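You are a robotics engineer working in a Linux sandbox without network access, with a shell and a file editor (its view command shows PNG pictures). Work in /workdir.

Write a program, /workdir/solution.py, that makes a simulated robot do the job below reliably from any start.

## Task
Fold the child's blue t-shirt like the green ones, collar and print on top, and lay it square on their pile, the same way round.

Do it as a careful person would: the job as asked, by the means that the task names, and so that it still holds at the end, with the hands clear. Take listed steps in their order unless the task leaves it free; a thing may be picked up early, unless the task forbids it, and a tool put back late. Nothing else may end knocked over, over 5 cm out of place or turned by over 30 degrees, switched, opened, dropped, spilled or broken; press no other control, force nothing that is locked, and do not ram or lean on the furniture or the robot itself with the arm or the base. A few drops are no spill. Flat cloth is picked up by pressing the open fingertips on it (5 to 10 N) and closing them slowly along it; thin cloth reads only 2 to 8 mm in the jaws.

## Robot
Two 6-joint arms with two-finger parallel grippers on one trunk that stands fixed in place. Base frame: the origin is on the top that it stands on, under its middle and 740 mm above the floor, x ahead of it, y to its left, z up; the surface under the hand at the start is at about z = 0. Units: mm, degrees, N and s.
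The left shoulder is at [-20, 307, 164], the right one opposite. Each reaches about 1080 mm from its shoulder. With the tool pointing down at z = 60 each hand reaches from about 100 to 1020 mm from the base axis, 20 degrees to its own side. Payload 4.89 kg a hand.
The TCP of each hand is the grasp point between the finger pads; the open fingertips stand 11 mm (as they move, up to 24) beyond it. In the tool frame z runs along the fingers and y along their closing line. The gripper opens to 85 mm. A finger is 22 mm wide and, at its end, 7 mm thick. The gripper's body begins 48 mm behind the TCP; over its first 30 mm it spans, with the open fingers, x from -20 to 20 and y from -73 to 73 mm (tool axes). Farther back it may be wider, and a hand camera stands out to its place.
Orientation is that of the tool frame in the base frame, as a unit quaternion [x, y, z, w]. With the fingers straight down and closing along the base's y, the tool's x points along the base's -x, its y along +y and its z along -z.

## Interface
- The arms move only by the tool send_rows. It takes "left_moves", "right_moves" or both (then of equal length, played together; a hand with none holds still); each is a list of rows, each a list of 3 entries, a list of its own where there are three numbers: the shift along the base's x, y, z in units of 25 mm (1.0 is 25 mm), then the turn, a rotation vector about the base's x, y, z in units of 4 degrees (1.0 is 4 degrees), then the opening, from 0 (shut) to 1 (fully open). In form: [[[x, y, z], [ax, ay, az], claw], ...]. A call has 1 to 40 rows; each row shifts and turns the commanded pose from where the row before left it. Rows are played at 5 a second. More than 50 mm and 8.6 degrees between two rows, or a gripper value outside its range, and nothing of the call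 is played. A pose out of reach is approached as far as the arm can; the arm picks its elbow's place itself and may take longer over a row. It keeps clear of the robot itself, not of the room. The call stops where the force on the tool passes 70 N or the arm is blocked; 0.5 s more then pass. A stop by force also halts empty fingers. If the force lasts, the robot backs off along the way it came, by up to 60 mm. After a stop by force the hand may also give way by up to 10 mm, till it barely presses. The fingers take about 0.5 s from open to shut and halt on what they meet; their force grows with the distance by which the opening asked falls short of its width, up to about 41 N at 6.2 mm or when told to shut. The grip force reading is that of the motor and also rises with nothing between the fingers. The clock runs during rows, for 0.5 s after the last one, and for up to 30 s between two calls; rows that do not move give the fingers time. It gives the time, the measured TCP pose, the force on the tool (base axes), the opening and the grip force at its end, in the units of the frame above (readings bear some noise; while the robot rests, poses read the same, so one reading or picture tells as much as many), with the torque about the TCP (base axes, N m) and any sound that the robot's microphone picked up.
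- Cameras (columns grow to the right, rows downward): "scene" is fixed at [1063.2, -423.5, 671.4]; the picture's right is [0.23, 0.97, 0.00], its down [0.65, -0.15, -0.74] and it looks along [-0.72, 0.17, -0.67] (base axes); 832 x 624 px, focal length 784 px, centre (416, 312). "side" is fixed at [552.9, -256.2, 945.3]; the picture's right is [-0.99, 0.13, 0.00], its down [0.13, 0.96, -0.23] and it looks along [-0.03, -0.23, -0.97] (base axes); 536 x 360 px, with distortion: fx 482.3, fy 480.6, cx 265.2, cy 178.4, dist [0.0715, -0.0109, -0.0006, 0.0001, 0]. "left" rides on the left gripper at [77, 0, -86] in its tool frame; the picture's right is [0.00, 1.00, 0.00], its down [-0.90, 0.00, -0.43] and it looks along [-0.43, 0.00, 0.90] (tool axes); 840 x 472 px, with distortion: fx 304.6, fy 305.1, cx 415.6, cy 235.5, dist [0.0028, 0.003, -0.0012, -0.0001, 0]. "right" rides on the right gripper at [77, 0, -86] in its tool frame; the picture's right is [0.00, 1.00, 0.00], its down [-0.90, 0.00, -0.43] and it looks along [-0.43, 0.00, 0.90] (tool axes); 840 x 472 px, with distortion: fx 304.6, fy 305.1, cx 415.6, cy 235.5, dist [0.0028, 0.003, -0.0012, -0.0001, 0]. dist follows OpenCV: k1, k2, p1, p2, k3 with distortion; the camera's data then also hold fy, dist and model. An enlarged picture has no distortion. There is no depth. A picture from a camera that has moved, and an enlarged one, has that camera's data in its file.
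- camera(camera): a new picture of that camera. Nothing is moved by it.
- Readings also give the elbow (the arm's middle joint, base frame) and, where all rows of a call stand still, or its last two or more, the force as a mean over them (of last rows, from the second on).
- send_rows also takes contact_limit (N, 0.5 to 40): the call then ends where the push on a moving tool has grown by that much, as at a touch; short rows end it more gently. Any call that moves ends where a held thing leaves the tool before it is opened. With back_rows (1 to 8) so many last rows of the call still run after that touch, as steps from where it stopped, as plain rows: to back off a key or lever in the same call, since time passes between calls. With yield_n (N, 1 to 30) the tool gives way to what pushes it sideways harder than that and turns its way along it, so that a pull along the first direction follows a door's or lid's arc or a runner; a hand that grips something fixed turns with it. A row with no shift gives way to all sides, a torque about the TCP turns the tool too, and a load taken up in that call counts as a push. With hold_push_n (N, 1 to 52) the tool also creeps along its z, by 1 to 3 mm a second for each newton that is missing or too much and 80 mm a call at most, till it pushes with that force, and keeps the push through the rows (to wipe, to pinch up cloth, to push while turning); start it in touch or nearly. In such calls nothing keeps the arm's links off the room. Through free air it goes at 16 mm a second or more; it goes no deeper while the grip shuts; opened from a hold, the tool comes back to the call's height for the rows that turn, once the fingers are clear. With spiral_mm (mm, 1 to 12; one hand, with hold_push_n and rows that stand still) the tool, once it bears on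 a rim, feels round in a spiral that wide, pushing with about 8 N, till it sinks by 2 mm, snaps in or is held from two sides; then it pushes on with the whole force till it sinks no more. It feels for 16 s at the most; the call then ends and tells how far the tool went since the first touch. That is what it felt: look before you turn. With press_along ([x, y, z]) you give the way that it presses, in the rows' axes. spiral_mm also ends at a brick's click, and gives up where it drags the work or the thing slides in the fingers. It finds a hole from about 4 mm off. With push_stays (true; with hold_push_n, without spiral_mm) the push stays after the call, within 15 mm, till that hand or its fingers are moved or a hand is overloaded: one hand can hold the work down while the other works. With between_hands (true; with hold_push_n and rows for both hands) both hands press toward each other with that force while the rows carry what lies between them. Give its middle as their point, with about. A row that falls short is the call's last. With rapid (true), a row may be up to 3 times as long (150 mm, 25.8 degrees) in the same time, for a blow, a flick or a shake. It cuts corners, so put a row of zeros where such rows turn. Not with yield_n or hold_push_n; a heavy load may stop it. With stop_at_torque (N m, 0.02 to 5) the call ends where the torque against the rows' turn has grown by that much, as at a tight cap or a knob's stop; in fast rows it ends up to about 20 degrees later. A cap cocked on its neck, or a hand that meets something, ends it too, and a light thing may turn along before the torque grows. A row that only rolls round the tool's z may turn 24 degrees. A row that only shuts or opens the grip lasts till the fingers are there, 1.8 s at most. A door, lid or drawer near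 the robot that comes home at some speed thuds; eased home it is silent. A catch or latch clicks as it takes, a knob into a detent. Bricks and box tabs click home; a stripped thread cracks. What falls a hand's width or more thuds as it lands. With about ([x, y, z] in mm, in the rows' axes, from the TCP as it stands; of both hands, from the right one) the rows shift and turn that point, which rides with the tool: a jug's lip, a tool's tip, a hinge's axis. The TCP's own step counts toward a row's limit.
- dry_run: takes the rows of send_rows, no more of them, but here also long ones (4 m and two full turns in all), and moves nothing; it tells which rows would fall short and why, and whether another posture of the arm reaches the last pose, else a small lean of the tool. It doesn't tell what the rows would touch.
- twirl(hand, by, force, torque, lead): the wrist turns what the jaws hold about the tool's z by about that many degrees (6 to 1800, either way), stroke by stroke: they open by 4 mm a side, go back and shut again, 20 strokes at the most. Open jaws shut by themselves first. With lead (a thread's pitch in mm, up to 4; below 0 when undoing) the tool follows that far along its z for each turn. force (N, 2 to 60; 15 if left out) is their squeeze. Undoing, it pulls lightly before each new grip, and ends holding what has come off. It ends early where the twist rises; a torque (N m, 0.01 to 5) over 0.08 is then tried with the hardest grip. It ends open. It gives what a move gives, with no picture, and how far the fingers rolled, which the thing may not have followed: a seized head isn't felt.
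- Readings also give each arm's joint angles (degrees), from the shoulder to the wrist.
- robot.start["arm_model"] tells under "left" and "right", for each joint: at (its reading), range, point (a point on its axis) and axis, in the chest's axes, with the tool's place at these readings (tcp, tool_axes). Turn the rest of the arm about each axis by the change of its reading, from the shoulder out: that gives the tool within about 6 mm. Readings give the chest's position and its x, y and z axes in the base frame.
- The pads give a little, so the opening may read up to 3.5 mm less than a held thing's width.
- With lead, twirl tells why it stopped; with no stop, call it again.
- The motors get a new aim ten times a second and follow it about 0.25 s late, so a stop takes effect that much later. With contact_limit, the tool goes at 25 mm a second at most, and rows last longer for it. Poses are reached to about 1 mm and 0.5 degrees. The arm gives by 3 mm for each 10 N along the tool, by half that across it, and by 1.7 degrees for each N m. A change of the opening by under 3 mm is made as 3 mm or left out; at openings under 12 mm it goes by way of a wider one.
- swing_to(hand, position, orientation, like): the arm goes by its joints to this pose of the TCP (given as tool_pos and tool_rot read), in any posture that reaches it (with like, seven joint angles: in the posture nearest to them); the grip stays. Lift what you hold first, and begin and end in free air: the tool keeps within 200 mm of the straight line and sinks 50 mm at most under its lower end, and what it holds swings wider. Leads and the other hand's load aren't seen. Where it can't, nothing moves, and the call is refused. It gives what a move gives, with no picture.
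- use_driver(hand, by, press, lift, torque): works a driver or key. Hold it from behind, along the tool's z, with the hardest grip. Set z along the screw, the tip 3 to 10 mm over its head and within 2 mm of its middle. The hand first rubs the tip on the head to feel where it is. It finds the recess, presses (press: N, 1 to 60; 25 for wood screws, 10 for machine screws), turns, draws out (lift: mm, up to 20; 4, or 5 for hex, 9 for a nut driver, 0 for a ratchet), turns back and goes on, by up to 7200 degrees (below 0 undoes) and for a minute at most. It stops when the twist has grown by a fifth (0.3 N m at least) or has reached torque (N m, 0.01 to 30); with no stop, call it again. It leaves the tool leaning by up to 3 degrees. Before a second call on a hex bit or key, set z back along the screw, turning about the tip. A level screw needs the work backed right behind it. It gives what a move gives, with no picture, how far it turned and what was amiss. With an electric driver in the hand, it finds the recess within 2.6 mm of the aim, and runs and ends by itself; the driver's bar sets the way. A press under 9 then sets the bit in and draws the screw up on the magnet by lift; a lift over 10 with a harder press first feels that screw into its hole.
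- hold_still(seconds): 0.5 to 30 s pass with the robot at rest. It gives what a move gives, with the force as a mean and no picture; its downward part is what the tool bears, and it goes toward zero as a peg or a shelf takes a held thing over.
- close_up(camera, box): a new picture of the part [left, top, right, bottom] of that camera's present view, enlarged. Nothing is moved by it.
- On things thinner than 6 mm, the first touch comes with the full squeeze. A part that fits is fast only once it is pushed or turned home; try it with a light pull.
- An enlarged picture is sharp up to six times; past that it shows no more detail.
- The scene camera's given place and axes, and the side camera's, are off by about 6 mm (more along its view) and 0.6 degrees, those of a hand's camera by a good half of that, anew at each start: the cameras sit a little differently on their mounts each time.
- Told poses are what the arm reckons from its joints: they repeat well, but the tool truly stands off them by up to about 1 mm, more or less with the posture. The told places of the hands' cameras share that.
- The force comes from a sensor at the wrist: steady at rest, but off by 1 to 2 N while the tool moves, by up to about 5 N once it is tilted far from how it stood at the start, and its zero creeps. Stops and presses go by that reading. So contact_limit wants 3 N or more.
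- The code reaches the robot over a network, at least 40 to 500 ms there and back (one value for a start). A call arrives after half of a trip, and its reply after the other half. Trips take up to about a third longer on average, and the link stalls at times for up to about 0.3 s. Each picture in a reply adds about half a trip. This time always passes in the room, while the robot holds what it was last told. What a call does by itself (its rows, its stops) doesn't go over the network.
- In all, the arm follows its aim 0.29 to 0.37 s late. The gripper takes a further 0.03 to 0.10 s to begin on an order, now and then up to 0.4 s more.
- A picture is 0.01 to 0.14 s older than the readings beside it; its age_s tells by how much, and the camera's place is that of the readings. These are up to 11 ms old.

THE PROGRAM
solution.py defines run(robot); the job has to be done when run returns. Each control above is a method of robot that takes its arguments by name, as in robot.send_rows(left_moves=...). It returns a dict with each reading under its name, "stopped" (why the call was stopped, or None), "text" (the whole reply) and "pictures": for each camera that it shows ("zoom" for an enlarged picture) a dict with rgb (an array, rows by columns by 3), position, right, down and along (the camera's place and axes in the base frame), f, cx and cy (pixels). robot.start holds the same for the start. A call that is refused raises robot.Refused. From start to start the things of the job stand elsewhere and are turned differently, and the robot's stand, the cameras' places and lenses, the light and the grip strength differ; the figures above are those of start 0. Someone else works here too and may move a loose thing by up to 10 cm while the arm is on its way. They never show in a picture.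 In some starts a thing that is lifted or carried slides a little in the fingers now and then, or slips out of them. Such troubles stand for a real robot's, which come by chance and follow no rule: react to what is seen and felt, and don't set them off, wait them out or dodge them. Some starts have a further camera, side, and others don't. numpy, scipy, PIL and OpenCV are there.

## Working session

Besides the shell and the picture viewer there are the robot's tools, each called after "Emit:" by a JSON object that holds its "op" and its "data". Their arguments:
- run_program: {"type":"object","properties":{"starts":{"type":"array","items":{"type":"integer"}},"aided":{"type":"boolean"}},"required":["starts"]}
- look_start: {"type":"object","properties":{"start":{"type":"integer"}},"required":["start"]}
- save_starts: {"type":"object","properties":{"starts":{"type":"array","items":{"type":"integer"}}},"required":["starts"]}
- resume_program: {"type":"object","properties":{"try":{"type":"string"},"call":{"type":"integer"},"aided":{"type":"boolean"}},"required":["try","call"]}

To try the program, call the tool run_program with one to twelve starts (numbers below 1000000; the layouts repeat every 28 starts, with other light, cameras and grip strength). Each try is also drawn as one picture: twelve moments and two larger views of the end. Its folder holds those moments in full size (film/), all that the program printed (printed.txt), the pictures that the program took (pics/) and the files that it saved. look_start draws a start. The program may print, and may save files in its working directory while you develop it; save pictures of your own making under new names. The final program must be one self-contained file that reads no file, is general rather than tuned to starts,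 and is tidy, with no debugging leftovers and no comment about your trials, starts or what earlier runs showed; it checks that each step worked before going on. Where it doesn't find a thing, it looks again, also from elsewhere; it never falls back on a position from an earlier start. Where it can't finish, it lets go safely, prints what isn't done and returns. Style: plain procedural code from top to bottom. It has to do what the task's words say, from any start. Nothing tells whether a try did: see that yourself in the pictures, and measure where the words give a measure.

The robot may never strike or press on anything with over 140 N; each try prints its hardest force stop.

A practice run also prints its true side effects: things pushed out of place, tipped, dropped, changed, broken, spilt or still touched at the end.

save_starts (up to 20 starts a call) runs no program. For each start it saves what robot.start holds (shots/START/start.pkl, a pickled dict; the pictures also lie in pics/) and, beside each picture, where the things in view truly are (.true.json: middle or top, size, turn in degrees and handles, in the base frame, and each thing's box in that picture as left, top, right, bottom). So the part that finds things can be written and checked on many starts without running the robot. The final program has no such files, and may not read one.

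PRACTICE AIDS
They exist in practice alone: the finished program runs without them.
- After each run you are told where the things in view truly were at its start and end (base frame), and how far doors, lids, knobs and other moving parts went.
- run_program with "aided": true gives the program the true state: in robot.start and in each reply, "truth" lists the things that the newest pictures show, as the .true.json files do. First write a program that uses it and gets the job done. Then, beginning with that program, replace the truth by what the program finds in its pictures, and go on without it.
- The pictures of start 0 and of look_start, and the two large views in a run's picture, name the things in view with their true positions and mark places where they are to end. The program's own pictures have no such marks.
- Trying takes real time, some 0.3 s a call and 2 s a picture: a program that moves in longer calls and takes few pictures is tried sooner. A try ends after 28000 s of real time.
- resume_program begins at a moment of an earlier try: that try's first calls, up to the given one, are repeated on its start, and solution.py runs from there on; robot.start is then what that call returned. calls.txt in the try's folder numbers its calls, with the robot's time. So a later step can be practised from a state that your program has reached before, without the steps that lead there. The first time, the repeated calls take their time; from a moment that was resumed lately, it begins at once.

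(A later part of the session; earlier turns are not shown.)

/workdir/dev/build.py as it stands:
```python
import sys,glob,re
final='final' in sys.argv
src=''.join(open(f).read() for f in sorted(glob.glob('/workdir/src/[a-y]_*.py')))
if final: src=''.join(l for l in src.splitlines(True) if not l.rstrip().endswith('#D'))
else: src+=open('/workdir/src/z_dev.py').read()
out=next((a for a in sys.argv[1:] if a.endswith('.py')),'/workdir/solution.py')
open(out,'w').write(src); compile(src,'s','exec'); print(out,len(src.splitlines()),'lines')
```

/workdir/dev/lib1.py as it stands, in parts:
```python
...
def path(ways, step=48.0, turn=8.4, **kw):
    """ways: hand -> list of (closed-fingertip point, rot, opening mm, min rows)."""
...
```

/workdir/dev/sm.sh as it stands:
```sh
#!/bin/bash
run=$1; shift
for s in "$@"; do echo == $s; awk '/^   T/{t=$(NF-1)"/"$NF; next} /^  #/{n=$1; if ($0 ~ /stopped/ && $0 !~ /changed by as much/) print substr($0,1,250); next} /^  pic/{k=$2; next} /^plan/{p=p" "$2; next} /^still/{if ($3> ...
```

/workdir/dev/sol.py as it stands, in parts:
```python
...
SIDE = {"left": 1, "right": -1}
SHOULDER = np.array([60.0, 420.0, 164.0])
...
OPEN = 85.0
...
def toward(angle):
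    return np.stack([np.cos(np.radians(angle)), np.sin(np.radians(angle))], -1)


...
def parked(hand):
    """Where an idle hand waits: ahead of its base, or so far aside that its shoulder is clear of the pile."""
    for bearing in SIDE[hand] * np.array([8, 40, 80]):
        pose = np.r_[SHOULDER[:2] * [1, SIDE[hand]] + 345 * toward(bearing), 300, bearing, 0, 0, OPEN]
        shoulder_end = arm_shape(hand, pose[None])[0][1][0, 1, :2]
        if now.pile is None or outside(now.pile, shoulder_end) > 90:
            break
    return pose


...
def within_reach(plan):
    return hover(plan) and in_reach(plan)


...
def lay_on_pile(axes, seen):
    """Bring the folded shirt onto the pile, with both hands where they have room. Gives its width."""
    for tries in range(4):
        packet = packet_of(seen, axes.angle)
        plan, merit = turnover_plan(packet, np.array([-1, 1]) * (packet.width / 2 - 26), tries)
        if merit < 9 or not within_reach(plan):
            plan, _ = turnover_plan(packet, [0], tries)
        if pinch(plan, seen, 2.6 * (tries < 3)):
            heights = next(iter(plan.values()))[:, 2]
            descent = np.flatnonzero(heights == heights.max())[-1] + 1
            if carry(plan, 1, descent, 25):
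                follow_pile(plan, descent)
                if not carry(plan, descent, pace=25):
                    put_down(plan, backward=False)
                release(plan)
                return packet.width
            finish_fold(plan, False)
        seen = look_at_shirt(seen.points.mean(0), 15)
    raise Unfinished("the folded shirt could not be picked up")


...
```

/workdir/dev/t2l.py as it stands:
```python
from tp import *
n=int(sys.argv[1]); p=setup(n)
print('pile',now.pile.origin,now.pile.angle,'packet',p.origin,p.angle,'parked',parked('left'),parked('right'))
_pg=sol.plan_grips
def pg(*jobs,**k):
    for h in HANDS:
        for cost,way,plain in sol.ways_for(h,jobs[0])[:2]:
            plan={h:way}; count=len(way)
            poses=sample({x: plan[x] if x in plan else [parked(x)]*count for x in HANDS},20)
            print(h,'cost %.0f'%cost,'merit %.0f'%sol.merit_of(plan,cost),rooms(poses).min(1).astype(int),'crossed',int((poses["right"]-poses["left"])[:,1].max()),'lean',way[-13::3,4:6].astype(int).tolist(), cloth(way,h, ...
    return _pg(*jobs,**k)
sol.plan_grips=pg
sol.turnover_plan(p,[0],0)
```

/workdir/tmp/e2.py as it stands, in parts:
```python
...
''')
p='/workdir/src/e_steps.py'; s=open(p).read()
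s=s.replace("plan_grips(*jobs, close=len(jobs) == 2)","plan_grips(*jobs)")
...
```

View /workdir/shots/2/pics/000_scene.png

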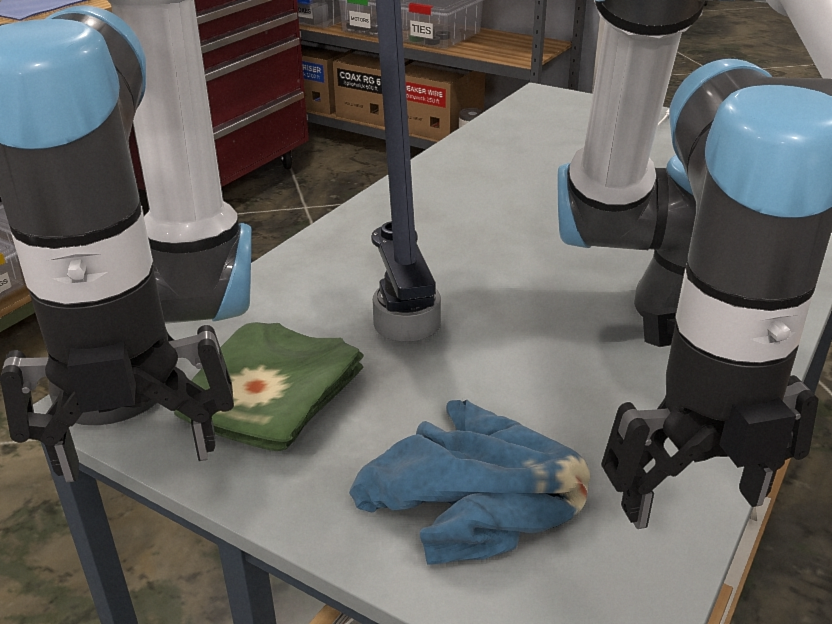

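```bash
cd /workdir; export OMP_NUM_THREADS=1 OPENBLAS_NUM_THREADS=1; cat dev/ed.py; python - <<'E'
import sys; sys.path.insert(0,'dev')
from ed import *
E
python - <<'E'
p='/workdir/src/a_arm.py'; s=open(p).read()
old=s[s.index("    for bearing in SIDE[hand] * np.array([8, 40, 80]):"):s.index("        shoulder_end = ")]
new='''    for bearing, reach, height in ((8 * SIDE[hand], 345, 300), (100 * SIDE[hand], 470, 420)):
        pose = np.r_[SHOULDER[:2] * [1, SIDE[hand]] + reach * toward(bearing), height, bearing, 0, 0, OPEN]
'''
s=s.replace(old,new); open(p,'w').write(s)
p='/workdir/src/e_steps.py'; s=open(p).read()
s=s.replace("if merit < 9 or not within_reach(plan):","if merit < -4 or not within_reach(plan):"); open(p,'w').write(s)
E
python dev/build.py /workdir/dev/sol.py; cd dev; python t2l.py 2; sed -n 80,140p mock2.py
```

```text
def sub(path, old, new):
    path='/workdir/src/'+path; s=open(path).read(); assert s.count(old)==1,(path,old,s.count(old)); open(path,'w').write(s.replace(old,new))
def between(path, a, b, new):
    path='/workdir/src/'+path; s=open(path).read(); i=s.index(a); j=s.index(b,i) if b else len(s); open(path,'w').write(s[:i]+new+s[j:])
/workdir/dev/sol.py 1291 lines
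pile [ 126. -210.] 144.0 packet [314.5         29.87495374] 60.0 parked [401.64248372 468.01471983 300.           8.           0.
   0.          85.        ] [ -21.6146435  -882.85964392  420.         -100.            0.
    0.           85.        ]
left cost 0 merit 15 [ 47  20 174] crossed -618 lean [[-9, 7], [-12, 9], [-22, 16], [-33, 24], [-42, 25]] 52.0
left cost 1 merit -106 [ -3 -34 174] crossed -618 lean [[-9, 7], [-12, 9], [-22, 16], [-33, 24], [-42, 25]] 52.0
right cost 1 merit 10 [161 121  10] crossed -325 lean [[-9, 7], [-12, 9], [-10, -4], [-21, 3], [-40, 29]] 18.0
right cost 1 merit 10 [107 121  10] crossed -325 lean [[-23, 15], [-20, 9], [-10, -4], [-19, 0], [-40, 29]] 20.0
sol.move=mv
sol.top_view=lambda h,z: now.robot.view()
_sp=sol.spread_shirt; _lo=sol.lay_out
def lo(plan):
    now.robot.site=sys._getframe(1).f_locals.get('chosen') or now.robot.site; now.robot.__dict__.setdefault('op1',[(h[0],int(np.linalg.norm(w[0][4:6])),int(w[0][2])) for h,w in plan.items()]); return _lo(plan)
sol.lay_out=lo
if __name__=='__main__':
  layout(2)
  for n in [int(a) for a in sys.argv[1:] if a[0]!='-'] or range(28):
    r=R(n); LOG.clear(); t=time.process_time(); sol.run(r)
    print(n,'st',r.stage,'site',sol._f([r.site.origin,r.site.angle,int(r.site.draped),r.site.lead]),'T%.0f cpu%.0f pics%d'%(r.r['time'],time.process_time()-t,r.pics),'op',[int(r.rooms.get((k,'op'),99)) for k in range(8)],'tr',[int(r.rooms.get((k,'tr'),99)) for k in range(8)],'plans',[int(a[1]) for a in LOG if a[0]=='plan'][-8:],'hands',[len(a)-2 for a in LOG if a[0]=='plan'][-4:],'op1',r.op1,flush=True)
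```

```bash
cd /workdir/dev; export OMP_NUM_THREADS=1 OPENBLAS_NUM_THREADS=1; (python mock2.py 2 1 13 &  python mock2.py 15 16 4; wait); cd ..; python dev/build.py; cp -r src src_031
```

```text
2 st 8 site ((217 -139) 60 0 175) T232 cpu15 pics30 op [10, 11, 13, 12, 8, 0, 68, 11] tr [25, 51, 26, 99, 17, 5, 0, 32] plans [14, 14, 5, 12, 13, 9, 17, 8] hands [2, 2, 1, 1] op1 [('l', 0, 10), ('r', 0, 10)]
15 st 8 site ((95 -50) 0.0 1 130) T174 cpu17 pics32 op [1, 11, 15, 13, 15, 18, 33, 50] tr [73, 77, 42, 32, 28, 23, 19, 39] plans [15, 14, 14, 10, 6, 14, 16, 18] hands [2, 2, 1, 1] op1 [('l', 0, 10), ('r', 0, 10)]
16 st 8 site ((237 -269) 60 0 175) T178 cpu38 pics30 op [16, 23, 14, 13, 9, 16, 12, 86] tr [18, 32, 39, 46, -7, 16, 16, 41] plans [-3, 15, 13, 14, -8, 6, 12, 18] hands [2, 2, 1, 1] op1 [('l', 24, 10), ('r', 0, 10)]
1 st 8 site ((140 -15) 0.0 0 175) T190 cpu48 pics30 op [4, 20, 21, 24, 25, 16, 52, 0] tr [-9, 44, 56, 27, 25, 17, 24, 6] plans [0, 15, 16, 15, 15, -2, 16, -6] hands [2, 2, 1, 1] op1 [('l', 11, 10), ('r', 35, 10)]
4 st 8 site ((284 212) -75 0 175) T188 cpu48 pics30 op [0, 16, 17, 18, 16, 16, 12, 12] tr [21, 11, 46, 30, 17, 17, 25, 14] plans [13, 14, 14, 14, 9, 2, 8, 8] hands [2, 2, 1, 1] op1 [('r', 0, 10), ('l', 0, 10)]
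13 st 8 site ((140 -15) 0.0 0 175) T193 cpu50 pics30 op [12, 20, 21, 24, 25, 16, 17, 17] tr [9, 44, 56, 27, 25, 17, 33, 17] plans [-11, 15, 16, 15, 15, -2, 15, 15] hands [2, 2, 1, 1] op1 [('l', 44, 10), ('r', 0, 10)]
/workdir/solution.py 1291 lines
```

Emit:
{"op": "run_program", "data": {"starts": [1094,1107,1108,1096,1100,1102,1105,1097,1101,1110,1112,1109]}}

```text
start 1094: the program ran to its end; ended at 387 s after 131 calls; force stops 0; side effects: none; picture: runs/031_start1094/film.png
truly, at the start (base frame, mm): blue t-shirt middle [356.0, 7.0, 21.0], its own corners (two of the hem, then the upper outer ends) [[320.0, -14.0, 3.0], [325.0, -37.0, 2.0], [428.0, -57.0, 1.0], [219.0, 4.0, 2.0]], the middle of its top edge [324.0, 44.0, 1.0], 28% lying open
truly, at the end (base frame, mm): blue t-shirt middle [320.0, 21.0, 8.0], its own corners (two of the hem, then the upper outer ends) [[236.0, -179.0, 18.0], [194.0, -139.0, 21.0], [412.0, 89.0, 12.0], [321.0, 131.0, 23.0]], the middle of its top edge [428.0, 181.0, 2.0], 50% lying open
Not done: the shirt could not be folded in half.

start 1107: the program ran to its end; ended at 251 s after 110 calls; force stops 0; side effects: none; picture: runs/031_start1107/film.png
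truly, at the start (base frame, mm): blue t-shirt middle [218.0, 187.0, 21.0], its own corners (two of the hem, then the upper outer ends) [[237.0, 150.0, 3.0], [261.0, 153.0, 2.0], [287.0, 254.0, 1.0], [212.0, 49.0, 2.0]], the middle of its top edge [179.0, 157.0, 1.0], 29% lying open; folded green t-shirt middle [366.0, -17.0, 31.0], turned 162.0 degrees; folded green t-shirt middle [365.0, -25.0, 10.0], turned 159.0 degrees
truly, at the end (base frame, mm): blue t-shirt middle [377.0, -10.0, 53.0], its own corners (two of the hem, then the upper outer ends) [[446.0, -117.0, 17.0], [290.0, -61.0, 52.0], [388.0, -42.0, 55.0], [331.0, -28.0, 48.0]], the middle of its top edge [349.0, -126.0, 43.0], 31% lying open
Not done: the shirt does not lie square on the pile.

start 1108: the program ran to its end; ended at 253 s after 99 calls; force stops 0; side effects: none; picture: runs/031_start1108/film.png
truly, at the start (base frame, mm): blue t-shirt middle [264.0, 314.0, 21.0], its own corners (two of the hem, then the upper outer ends) [[306.0, 313.0, 3.0], [314.0, 336.0, 2.0], [237.0, 406.0, 1.0], [383.0, 244.0, 2.0]], the middle of its top edge [273.0, 265.0, 1.0], 28% lying open; folded green t-shirt middle [517.0, 275.0, 31.0], turned 166.0 degrees; folded green t-shirt middle [517.0, 265.0, 10.0], turned 164.0 degrees
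truly, at the end (base frame, mm): blue t-shirt middle [526.0, 295.0, 55.0], its own corners (two of the hem, then the upper outer ends) [[570.0, 208.0, 50.0], [475.0, 240.0, 52.0], [561.0, 239.0, 60.0], [473.0, 270.0, 54.0]], the middle of its top edge [501.0, 172.0, 43.0], 30% lying open; folded green t-shirt middle [517.0, 275.0, 31.0], turned 166.0 degrees; folded green t-shirt middle [517.0, 265.0, 10.0], turned 164.0 degrees

start 1096: the program ran to its end; ended at 288 s after 103 calls; force stops 0; side effects: none; picture: runs/031_start1096/film.png
truly, at the start (base frame, mm): blue t-shirt middle [651.0, -292.0, 21.0], its own corners (two of the hem, then the upper outer ends) [[611.0, -303.0, 3.0], [609.0, -327.0, 2.0], [703.0, -374.0, 1.0], [518.0, -258.0, 2.0]], the middle of its top edge [630.0, -248.0, 1.0], 29% lying open; folded green t-shirt middle [341.0, -521.0, 31.0], turned 33.0 degrees; folded green t-shirt middle [335.0, -513.0, 10.0], turned 30.0 degrees
truly, at the end (base frame, mm): blue t-shirt middle [345.0, -539.0, 54.0], its own corners (two of the hem, then the upper outer ends) [[242.0, -576.0, 3.0], [353.0, -468.0, 47.0], [290.0, -522.0, 52.0], [321.0, -469.0, 42.0]], the middle of its top edge [306.0, -413.0, 44.0], 31% lying open; folded green t-shirt middle [341.0, -521.0, 31.0], turned 33.0 degrees; folded green t-shirt middle [335.0, -513.0, 10.0], turned 30.0 degrees
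Not done: the shirt does not lie square on the pile.

start 1100: the program ran to its end; ended at 286 s after 103 calls; force stops 0; side effects: none; picture: runs/031_start1100/film.png
truly, at the start (base frame, mm): blue t-shirt middle [600.0, -225.0, 21.0], its own corners (two of the hem, then the upper outer ends) [[566.0, -249.0, 3.0], [572.0, -272.0, 2.0], [677.0, -283.0, 1.0], [463.0, -239.0, 2.0]], the middle of its top edge [564.0, -191.0, 1.0], 28% lying open; folded green t-shirt middle [312.0, -482.0, 31.0], turned 43.0 degrees; folded green t-shirt middle [304.0, -476.0, 10.0], turned 40.0 degrees
truly, at the end (base frame, mm): blue t-shirt middle [317.0, -502.0, 55.0], its own corners (two of the hem, then the upper outer ends) [[193.0, -501.0, 49.0], [305.0, -418.0, 49.0], [252.0, -498.0, 55.0], [322.0, -449.0, 52.0]], the middle of its top edge [243.0, -414.0, 44.0], 29% lying open; folded green t-shirt middle [312.0, -482.0, 31.0], turned 43.0 degrees; folded green t-shirt middle [304.0, -476.0, 10.0], turned 40.0 degrees

start 1102: the program ran to its end; ended at 270 s after 100 calls; force stops 0; side effects: none; picture: runs/031_start1102/film.png
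truly, at the start (base frame, mm): blue t-shirt middle [567.0, -314.0, 21.0], its own corners (two of the hem, then the upper outer ends) [[540.0, -346.0, 3.0], [552.0, -367.0, 2.0], [656.0, -351.0, 1.0], [438.0, -363.0, 2.0]], the middle of its top edge [524.0, -290.0, 1.0], 28% lying open; folded green t-shirt middle [317.0, -549.0, 31.0], turned 47.0 degrees; folded green t-shirt middle [306.0, -545.0, 10.0], turned 45.0 degrees
truly, at the end (base frame, mm): blue t-shirt middle [331.0, -566.0, 56.0], its own corners (two of the hem, then the upper outer ends) [[185.0, -589.0, 37.0], [300.0, -476.0, 49.0], [273.0, -576.0, 61.0], [327.0, -510.0, 56.0]], the middle of its top edge [267.0, -467.0, 43.0], 28% lying open; folded green t-shirt middle [319.0, -551.0, 31.0], turned 48.0 degrees; folded green t-shirt middle [307.0, -547.0, 10.0], turned 45.0 degrees

start 1105: the program ran to its end; ended at 341 s after 128 calls; force stops 0; side effects: none; picture: runs/031_start1105/film.png
truly, at the start (base frame, mm): blue t-shirt middle [562.0, -375.0, 21.0], its own corners (two of the hem, then the upper outer ends) [[526.0, -397.0, 3.0], [532.0, -420.0, 2.0], [635.0, -438.0, 1.0], [425.0, -381.0, 2.0]], the middle of its top edge [529.0, -339.0, 1.0], 29% lying open; folded green t-shirt middle [351.0, -552.0, 31.0], turned 47.0 degrees; folded green t-shirt middle [340.0, -548.0, 10.0], turned 45.0 degrees
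truly, at the end (base frame, mm): blue t-shirt middle [365.0, -570.0, 57.0], its own corners (two of the hem, then the upper outer ends) [[256.0, -550.0, 44.0], [349.0, -492.0, 47.0], [304.0, -574.0, 63.0], [393.0, -534.0, 58.0]], the middle of its top edge [281.0, -475.0, 44.0], 27% lying open; folded green t-shirt middle [351.0, -552.0, 31.0], turned 47.0 degrees; folded green t-shirt middle [340.0, -548.0, 10.0], turned 45.0 degrees

start 1097: the program ran to its end; ended at 246 s after 103 calls; force stops 0; side effects: none; picture: runs/031_start1097/film.png
truly, at the start (base frame, mm): blue t-shirt middle [307.0, 239.0, 21.0], its own corners (two of the hem, then the upper outer ends) [[319.0, 199.0, 3.0], [344.0, 199.0, 2.0], [386.0, 295.0, 1.0], [279.0, 104.0, 2.0]], the middle of its top edge [264.0, 215.0, 1.0], 28% lying open; folded green t-shirt middle [454.0, 58.0, 31.0], turned 138.0 degrees; folded green t-shirt middle [450.0, 46.0, 10.0], turned 135.0 degrees
truly, at the end (base frame, mm): blue t-shirt middle [462.0, 68.0, 53.0], its own corners (two of the hem, then the upper outer ends) [[434.0, -52.0, 48.0], [340.0, 35.0, 56.0], [475.0, 21.0, 57.0], [394.0, 76.0, 51.0]], the middle of its top edge [387.0, -6.0, 49.0], 28% lying open

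start 1101: the program ran to its end; ended at 236 s after 106 calls; force stops 0; side effects: none; picture: runs/031_start1101/film.png
truly, at the start (base frame, mm): blue t-shirt middle [281.0, 208.0, 21.0], its own corners (two of the hem, then the upper outer ends) [[310.0, 177.0, 3.0], [332.0, 187.0, 2.0], [330.0, 291.0, 1.0], [314.0, 74.0, 2.0]], the middle of its top edge [252.0, 168.0, 1.0], 28% lying open; folded green t-shirt middle [466.0, -1.0, 31.0], turned 113.0 degrees; folded green t-shirt middle [463.0, -10.0, 10.0], turned 110.0 degrees
truly, at the end (base frame, mm): blue t-shirt middle [484.0, -1.0, 54.0], its own corners (two of the hem, then the upper outer ends) [[400.0, -95.0, 52.0], [366.0, 0.0, 48.0], [473.0, -42.0, 59.0], [433.0, 22.0, 51.0]], the middle of its top edge [389.0, -44.0, 50.0], 28% lying open

start 1110: the program ran to its end; ended at 266 s after 102 calls; force stops 0; side effects: none; picture: runs/031_start1110/film.png
truly, at the start (base frame, mm): blue t-shirt middle [253.0, 250.0, 21.0], its own corners (two of the hem, then the upper outer ends) [[282.0, 220.0, 3.0], [304.0, 230.0, 2.0], [300.0, 335.0, 1.0], [287.0, 117.0, 2.0]], the middle of its top edge [225.0, 210.0, 1.0], 29% lying open; folded green t-shirt middle [510.0, 3.0, 31.0], turned 147.0 degrees; folded green t-shirt middle [512.0, -13.0, 10.0], turned 145.0 degrees
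truly, at the end (base frame, mm): blue t-shirt middle [522.0, 24.0, 56.0], its own corners (two of the hem, then the upper outer ends) [[551.0, -80.0, 53.0], [414.0, 34.0, 48.0], [510.0, -27.0, 66.0], [480.0, 4.0, 52.0]], the middle of its top edge [446.0, -76.0, 43.0], 32% lying open

start 1112: the program ran to its end; ended at 233 s after 103 calls; force stops 0; side effects: none; picture: runs/031_start1112/film.png
truly, at the start (base frame, mm): blue t-shirt middle [258.0, 261.0, 21.0], its own corners (two of the hem, then the upper outer ends) [[279.0, 225.0, 3.0], [303.0, 230.0, 2.0], [322.0, 333.0, 1.0], [262.0, 123.0, 2.0]], the middle of its top edge [221.0, 228.0, 1.0], 28% lying open; folded green t-shirt middle [471.0, -18.0, 31.0], turned 140.0 degrees; folded green t-shirt middle [468.0, -32.0, 10.0], turned 137.0 degrees
truly, at the end (base frame, mm): blue t-shirt middle [481.0, -8.0, 57.0], its own corners (two of the hem, then the upper outer ends) [[448.0, -126.0, 47.0], [396.0, -59.0, 52.0], [492.0, -72.0, 65.0], [416.0, 21.0, 52.0]], the middle of its top edge [417.0, -96.0, 46.0], 25% lying open

start 1109: the program ran to its end; ended at 246 s after 95 calls; force stops 0; side effects: none; picture: runs/031_start1109/film.png
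truly, at the start (base frame, mm): blue t-shirt middle [595.0, -317.0, 21.0], its own corners (two of the hem, then the upper outer ends) [[553.0, -320.0, 3.0], [547.0, -344.0, 2.0], [631.0, -407.0, 1.0], [470.0, -260.0, 2.0]], the middle of its top edge [582.0, -270.0, 1.0], 29% lying open; folded green t-shirt middle [403.0, -508.0, 31.0], turned 59.0 degrees; folded green t-shirt middle [387.0, -510.0, 10.0], turned 57.0 degrees
truly, at the end (base frame, mm): blue t-shirt middle [418.0, -522.0, 58.0], its own corners (two of the hem, then the upper outer ends) [[310.0, -556.0, 47.0], [387.0, -436.0, 47.0], [363.0, -541.0, 68.0], [407.0, -464.0, 67.0]], the middle of its top edge [323.0, -444.0, 43.0], 28% lying open; folded green t-shirt middle [403.0, -508.0, 31.0], turned 59.0 degrees; folded green t-shirt middle [387.0, -510.0, 10.0], turned 57.0 degrees
```

```bash
cd /workdir; export OMP_NUM_THREADS=1 OPENBLAS_NUM_THREADS=1; cat dev/ends.py; python dev/ends.py 031
```

```text
"""ends.py RUN starts: views on the pile"""
import sys; sys.path.insert(0,'/workdir/dev')
from kv import *
run=sys.argv[1]; t=[]; n=380
starts=[x for x in sys.argv[2:] if x[0]!='-'] or [d.split('start')[-1] for d in sorted(glob.glob(f'/workdir/runs/{run}_start*'))]
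for s in starts:
    fs=sorted(glob.glob(f'/workdir/runs/{run}_start{s}/k_*look_on_pile.pkl'))
    for f in (fs if '-a' in sys.argv else fs[-1:]):
        k=load(f); b=k['pile']; p=k['pic']
        u=np.linspace(-150,150,n); G=place(b,*np.meshgrid(u,-u))
        q=np.nan_to_num(project(p,np.dstack([G,np.full((n,n),54)]))[0],nan=-9).astype(np.float32)
        im=cv2.remap(p['rgb'][...,::-1].copy(),q[...,0],q[...,1],cv2.INTER_CUBIC)
        im=np.clip(im*(190/np.percentile(im,85)),0,255).astype(np.uint8)
        for e,c in((0,(255,0,255)),(15,(0,255,255))):
            w,l=(189/2+e)*n/300,(229/2+e)*n/300; cv2.rectangle(im,(int(n/2-w),int(n/2-l)),(int(n/2+w),int(n/2+l)),c,1)
        cv2.putText(im,s+' '+f.split('k_')[1][:3],(5,18),0,.6,(0,0,255),2); t.append(im)
sheet([t[i:i+5] for i in range(0,len(t),5)])
```

View /workdir/tmp/m.jpg

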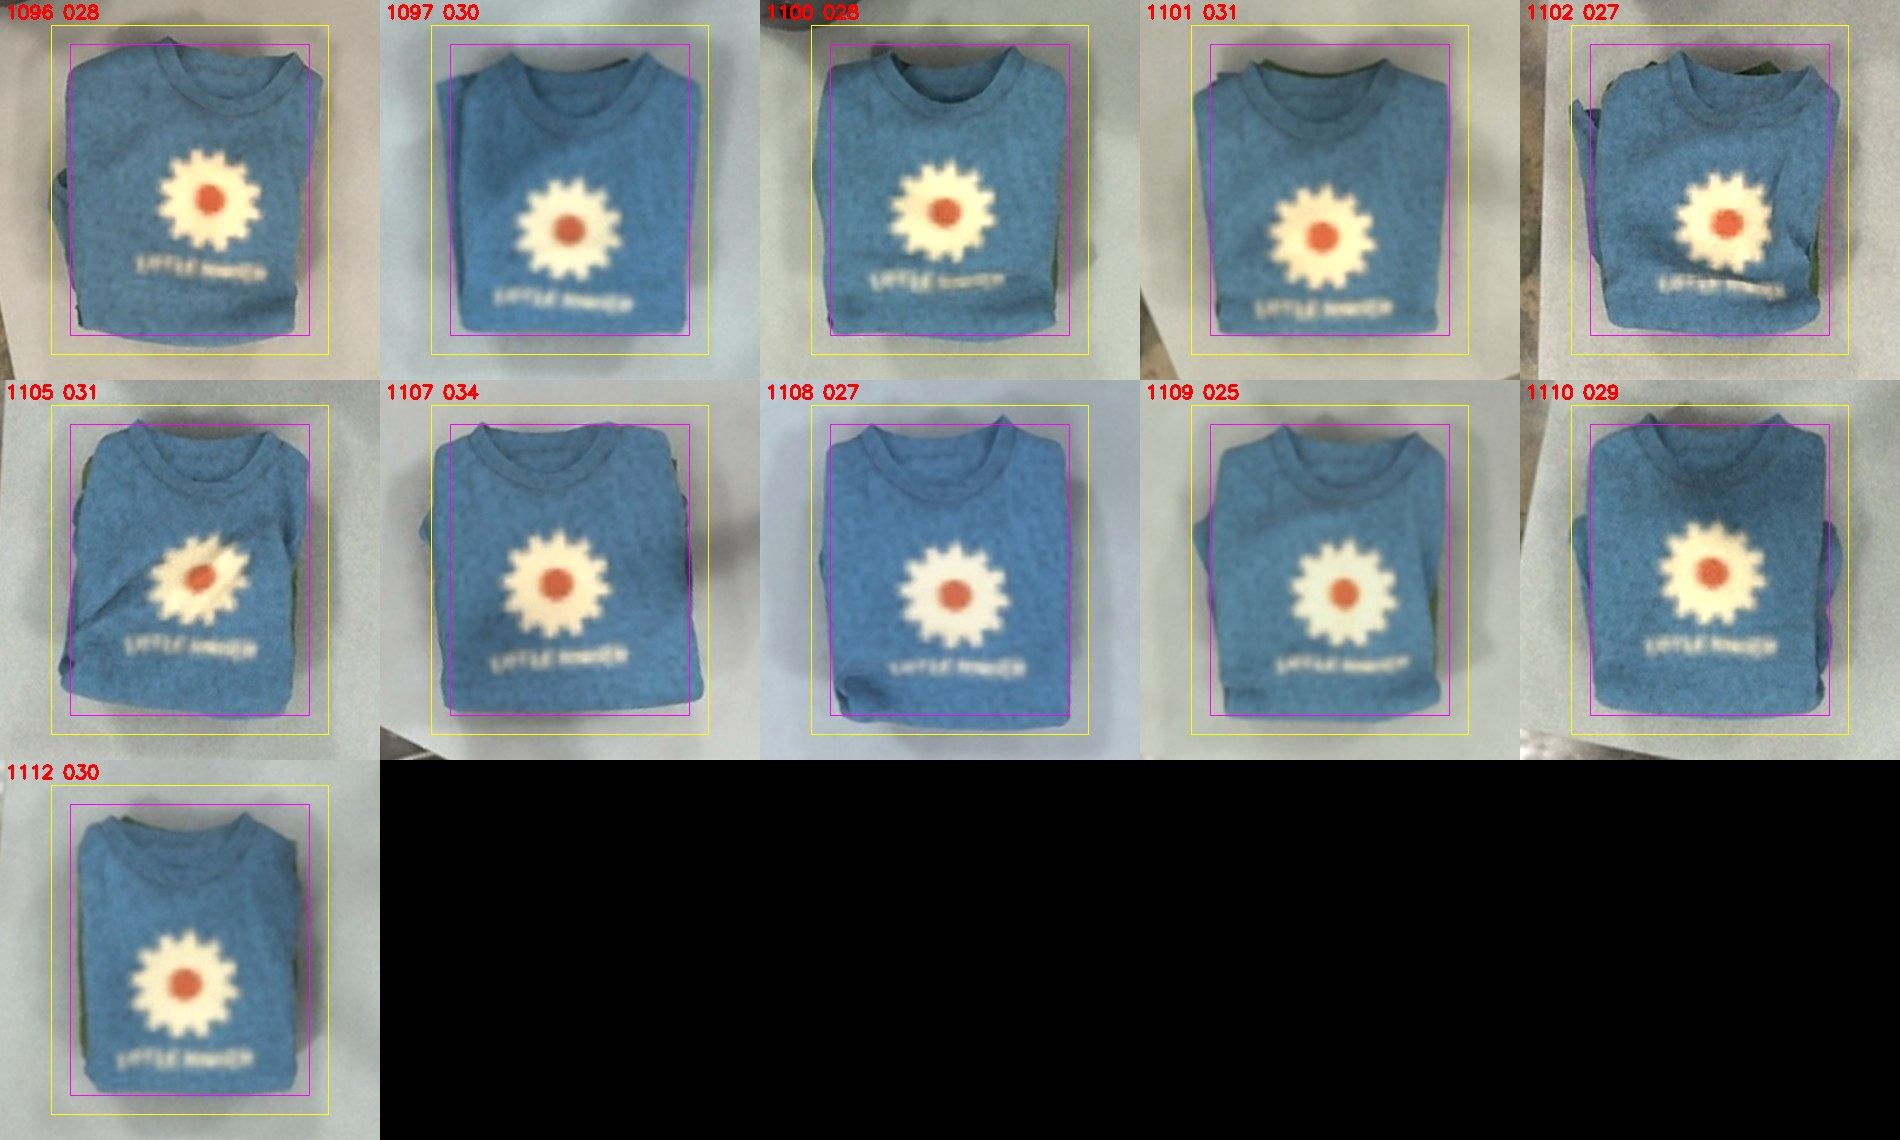

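```bash
cd /workdir; bash dev/sm.sh 031 1094; for s in 1096 1097 1100 1101 1102 1105 1107 1108 1109 1110 1112; do bash dev/sm.sh 031 $s | grep -E "^(==|strip|packet|pulls|beyond the|dry|drawn|  #)" | cut -c1-170; done
```

```text
== 1094
table (-192 333) 45 1620 834   [k3 #4  ]
pile (120 -212) 144 189 225   [k6 #11  ]
site (212 -144) 60 37 False 175   [k7 #15  plans 14]
hem (260 10) 57 306 1.0 -11   [k10 #30  ]
hem (210 -160) 61 321 1.0 -4.9   [k13 #43  plans 13]
spread (210 -160) 61 441 (408 412) -243 247 148712   [k13 #43  ]
beyond -1 70   [k13 #43  ]
beyond -1 150   [k13 #43  ]
body (203 -154) 59   [k16 #60  plans 11]
beyond -1 1.3   [k16 #60  ]
beyond -1 12   [k16 #60  ]
beyond 1 69   [k16 #60  ]
beyond 1 155   [k16 #60  ]
body (212 -162) 60   [k19 #73  plans 15]
beyond 1 -7.2   [k19 #73  ]
beyond 1 -10   [k19 #73  ]
strip (206 -160) 61 435   [k19 #73  ]
strip (209 -159) 61 431   [k22 #87  plans 13]
strip (206 -160) 60 429   [k25 #101  plans 14]
strip (211 -158) 60 415   [k28 #115  plans 14]
== 1096
strip (112 -24) 3.0 431   [k20 #72  ]
strip (313 -13) 2.2 222   [k23 #83  plans 13]
packet (310 -13) 0.0 174 228 0.0 182 37508   [k23 #83  ]
pulls (0.0 2.8 6.3 2.8) -2.8   [k28 #101  ]
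beyond the pile (10 17 5.4 11) 42068 871   [k28 #101  ]
== 1097
strip (87 42) 0.5 437   [k20 #70  ]
drawn (10 -10)   [k24 #79  plans 6.2]
strip (138 32) 2.4 221   [k25 #84  ]
packet (135 32) 0.9 184 214 0.0 188 36200   [k25 #84  ]
pulls (6.1 3.7 3.4 3.7) -3.7   [k30 #101  ]
beyond the pile (7.3 8.6 -6.9 0.5) 39648 958   [k30 #101  ]
== 1100
strip (127 -15) 1.1 424   [k20 #71  ]
strip (329 -7.2) -0.6 215   [k23 #83  plans 15]
packet (324 -8.0) 1.8 180 224 0.0 182 37876   [k23 #83  ]
pulls (0.0 4.8 10 4.9) -4.8   [k28 #101  ]
beyond the pile (-2.5 14 -3.5 6.0) 39956 930   [k28 #101  ]
== 1101
strip (90 -3.8) 2.0 438   [k20 #71  ]
drawn (-4.7 -5.6)   [k24 #80  plans 15]
strip (146 6.8) 0.6 231   [k26 #87  ]
packet (143 5.5) 2.7 179 219 2.7 192 37876   [k26 #87  ]
pulls (2.7 7.9 7.1 7.9) -7.9   [k31 #104  ]
beyond the pile (1.0 13 -13 2.6) 38148 970   [k31 #104  ]
== 1102
strip (123 -16) 0.5 425   [k19 #69  ]
strip (330 -20) 2.6 207   [k22 #80  plans 15]
packet (328 -20) 1.9 173 212 2.2 175 34836   [k22 #80  ]
pulls (5.8 5.0 2.8 5.0) -5.0   [k27 #98  ]
beyond the pile (6.7 15 -6.1 3.9) 37324 896   [k27 #98  ]
== 1105
strip (272 228) -73 430   [k17 #64  ]
strip (330 22) -73 204   [k20 #75  plans 8.7]
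packet (329 25) -69 180 212 -72 185 35944   [k20 #75  ]
pulls (2.4 16 8.3 20) -16   [k25 #93  ]
pulls (2.3 15 4.7 11) -11   [k27 #104  plans 18]
pulls (0.0 4.1 14 17) -4.1   [k29 #115  plans 16]
pulls (0.0 4.6 11 1.5) -1.2   [k31 #126  plans 17]
beyond the pile (-0.9 8.3 2.8 5.1) 37736 801   [k31 #126  ]
== 1107
strip (98 -45) 4.1 432   [k18 #67  ]
drawn (6.3 145)   [k22 #76  plans 9.3]
drawn (0.9 107)   [k24 #79  ]
drawn (1.5 77)   [k26 #82  ]
drawn (3.5 41)   [k28 #85  ]
strip (168 -36) 0.9 214   [k29 #90  ]
packet (164 -36) 1.6 199 207 1.7 203 39056   [k29 #90  ]
pulls (0.9 0.0 0.9 4.6) 0.9   [k34 #108  ]
beyond the pile (8.6 21 -0.8 -2.7) 43388 1016   [k34 #108  ]
== 1108
strip (99 -37) -15 435   [k19 #69  ]
strip (299 -96) -14 217   [k22 #80  plans 15]
packet (294 -95) -14 182 227 -13 187 38628   [k22 #80  ]
pulls (1.4 3.2 0.0 3.4) -3.2   [k27 #97  ]
beyond the pile (-0.6 6.1 4.6 11) 43200 1006   [k27 #97  ]
== 1109
strip (288 233) -76 425   [k17 #64  ]
strip (338 37) -77 213   [k20 #75  plans 8.7]
packet (338 43) -75 173 226 -78 177 36312   [k20 #75  ]
pulls (2.1 3.6 3.5 3.6) -3.6   [k25 #93  ]
beyond the pile (-3.0 12 0.5 7.7) 38384 330   [k25 #93  ]
== 1110
strip (96 0.3) 2.6 417   [k19 #69  ]
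drawn (-0.8 8.1)   [k23 #78  plans 15]
strip (135 -23) 10 217   [k24 #83  ]
packet (131 -16) 7.6 182 224 6.4 197 39304   [k24 #83  ]
pulls (2.3 0.0 1.8 3.9) 1.7   [k29 #100  ]
beyond the pile (7.6 14 5.4 2.1) 42800 986   [k29 #100  ]
== 1112
strip (91 7.2) 2.3 435   [k20 #70  ]
drawn (1.5 5.3)   [k24 #79  plans 12]
strip (152 3.0) 7.3 212   [k25 #84  ]
packet (149 -0.3) 8.8 165 214 10 176 34676   [k25 #84  ]
pulls (3.8 5.2 2.1 5.2) -5.2   [k30 #101  ]
beyond the pile (-8.3 -7.0 -8.6 1.9) 34704 1010   [k30 #101  ]
```

```bash
cd /workdir; export OMP_NUM_THREADS=1 OPENBLAS_NUM_THREADS=1; cat dev/kv.py; python dev/kv.py 031 1094 -n380
```

```text
"""kv.py RUN [starts...] [-a] [-r k1,k2]: contact sheet of ortho views kept by the program"""
import sys; sys.path.insert(0,'/workdir/dev')
from t_see import *
def load(f):
    d=pickle.load(open(f,'rb')); d['pic']['rgb']=cv2.imdecode(d['pic']['rgb'],1); d['view']=cv2.imdecode(d['view'],0); return d
def ortho(p,c,half,z,n=380):
    xs=c[0]+np.linspace(half,-half,n); ys=c[1]+np.linspace(half,-half,n)
    G=np.stack(np.meshgrid(xs,ys,indexing='ij'),-1)
    q=np.nan_to_num(project(p,np.dstack([G,np.full((n,n),z)]))[0],nan=-9).astype(np.float32)
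    im=cv2.remap(p['rgb'][...,::-1].copy(),q[...,0],q[...,1],1)
    return im,lambda P:(int(round((c[1]+half-P[1])/(2*half)*(n-1))),int(round((c[0]+half-P[0])/(2*half)*(n-1))))
def tile(f,n=380):
    d=load(f); now.table=d['table']; now.pile=d['pile']
    m=garment(d['view'],GREEN if f.endswith('look_at_pile.pkl') else BLUE)
    P=GRID[m] if m.any() else d['pic']['position'][None,:2]
    c=(P.min(0)+P.max(0))/2; half=max(190,np.ptp(P,axis=0).max()/2+45)
    im,to=ortho(d['pic'],c,half,d['height'],n)
    for cn in cv2.findContours(m.astype(np.uint8),0,1)[0]:
        for q in cn[::4,0]: cv2.circle(im,to(GRID[q[1],q[0]]),0,(0,0,255),-1)
    if d['pile'] is not None: b=d['pile']; cv2.polylines(im,[np.array([to(place(b,a*b.width/2,e*b.length/2)) for a,e in((1,1),(1,-1),(-1,-1),(-1,1))])],True,(255,0,255),1)
    cv2.putText(im,f.split('start')[-1].replace('/k_',' ')[:-4][:26]+' %d,%d'%tuple(c),(3,13),0,.42,(0,0,0),3);cv2.putText(im,f.split('start')[-1].replace('/k_',' ')[:-4][:26]+' %d,%d'%tuple(c),(3,13),0,.42,(0,255,255),1)
    return im
def sheet(rows,out='/workdir/tmp/m.jpg'):
    w=max(len(r) for r in rows); z=rows[0][0]*0
    cv2.imwrite(out,np.vstack([np.hstack(r+[z]*(w-len(r))) for r in rows]),[1,88])
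if __name__=='__main__':
    a=sys.argv[1:]; run=a[0]; starts=[x for x in a[1:] if x[0]!='-']
    dirs=[f'/workdir/runs/{run}_start{s}' for s in starts] or sorted(glob.glob(f'/workdir/runs/{run}_start*'))
    n=int(next((x[2:] for x in a if x[:2]=='-n'),270)); W=1900//n; rows=[]
    for d in dirs:
        fs=sorted(glob.glob(d+'/k_*.pkl'))
        fs=[f for f in fs if 'survey' not in f and ('-a' in a or not any(t in f for t in('still_there','look_at_pile','felt_pivot')))]
        for x in a:
            if x[:2]=='-l': fs=fs[-int(x[2:]):]
        t=[tile(f,n) for f in fs]
        rows+=[t[i:i+W] for i in range(0,len(t),W)]
    sheet(rows)
```

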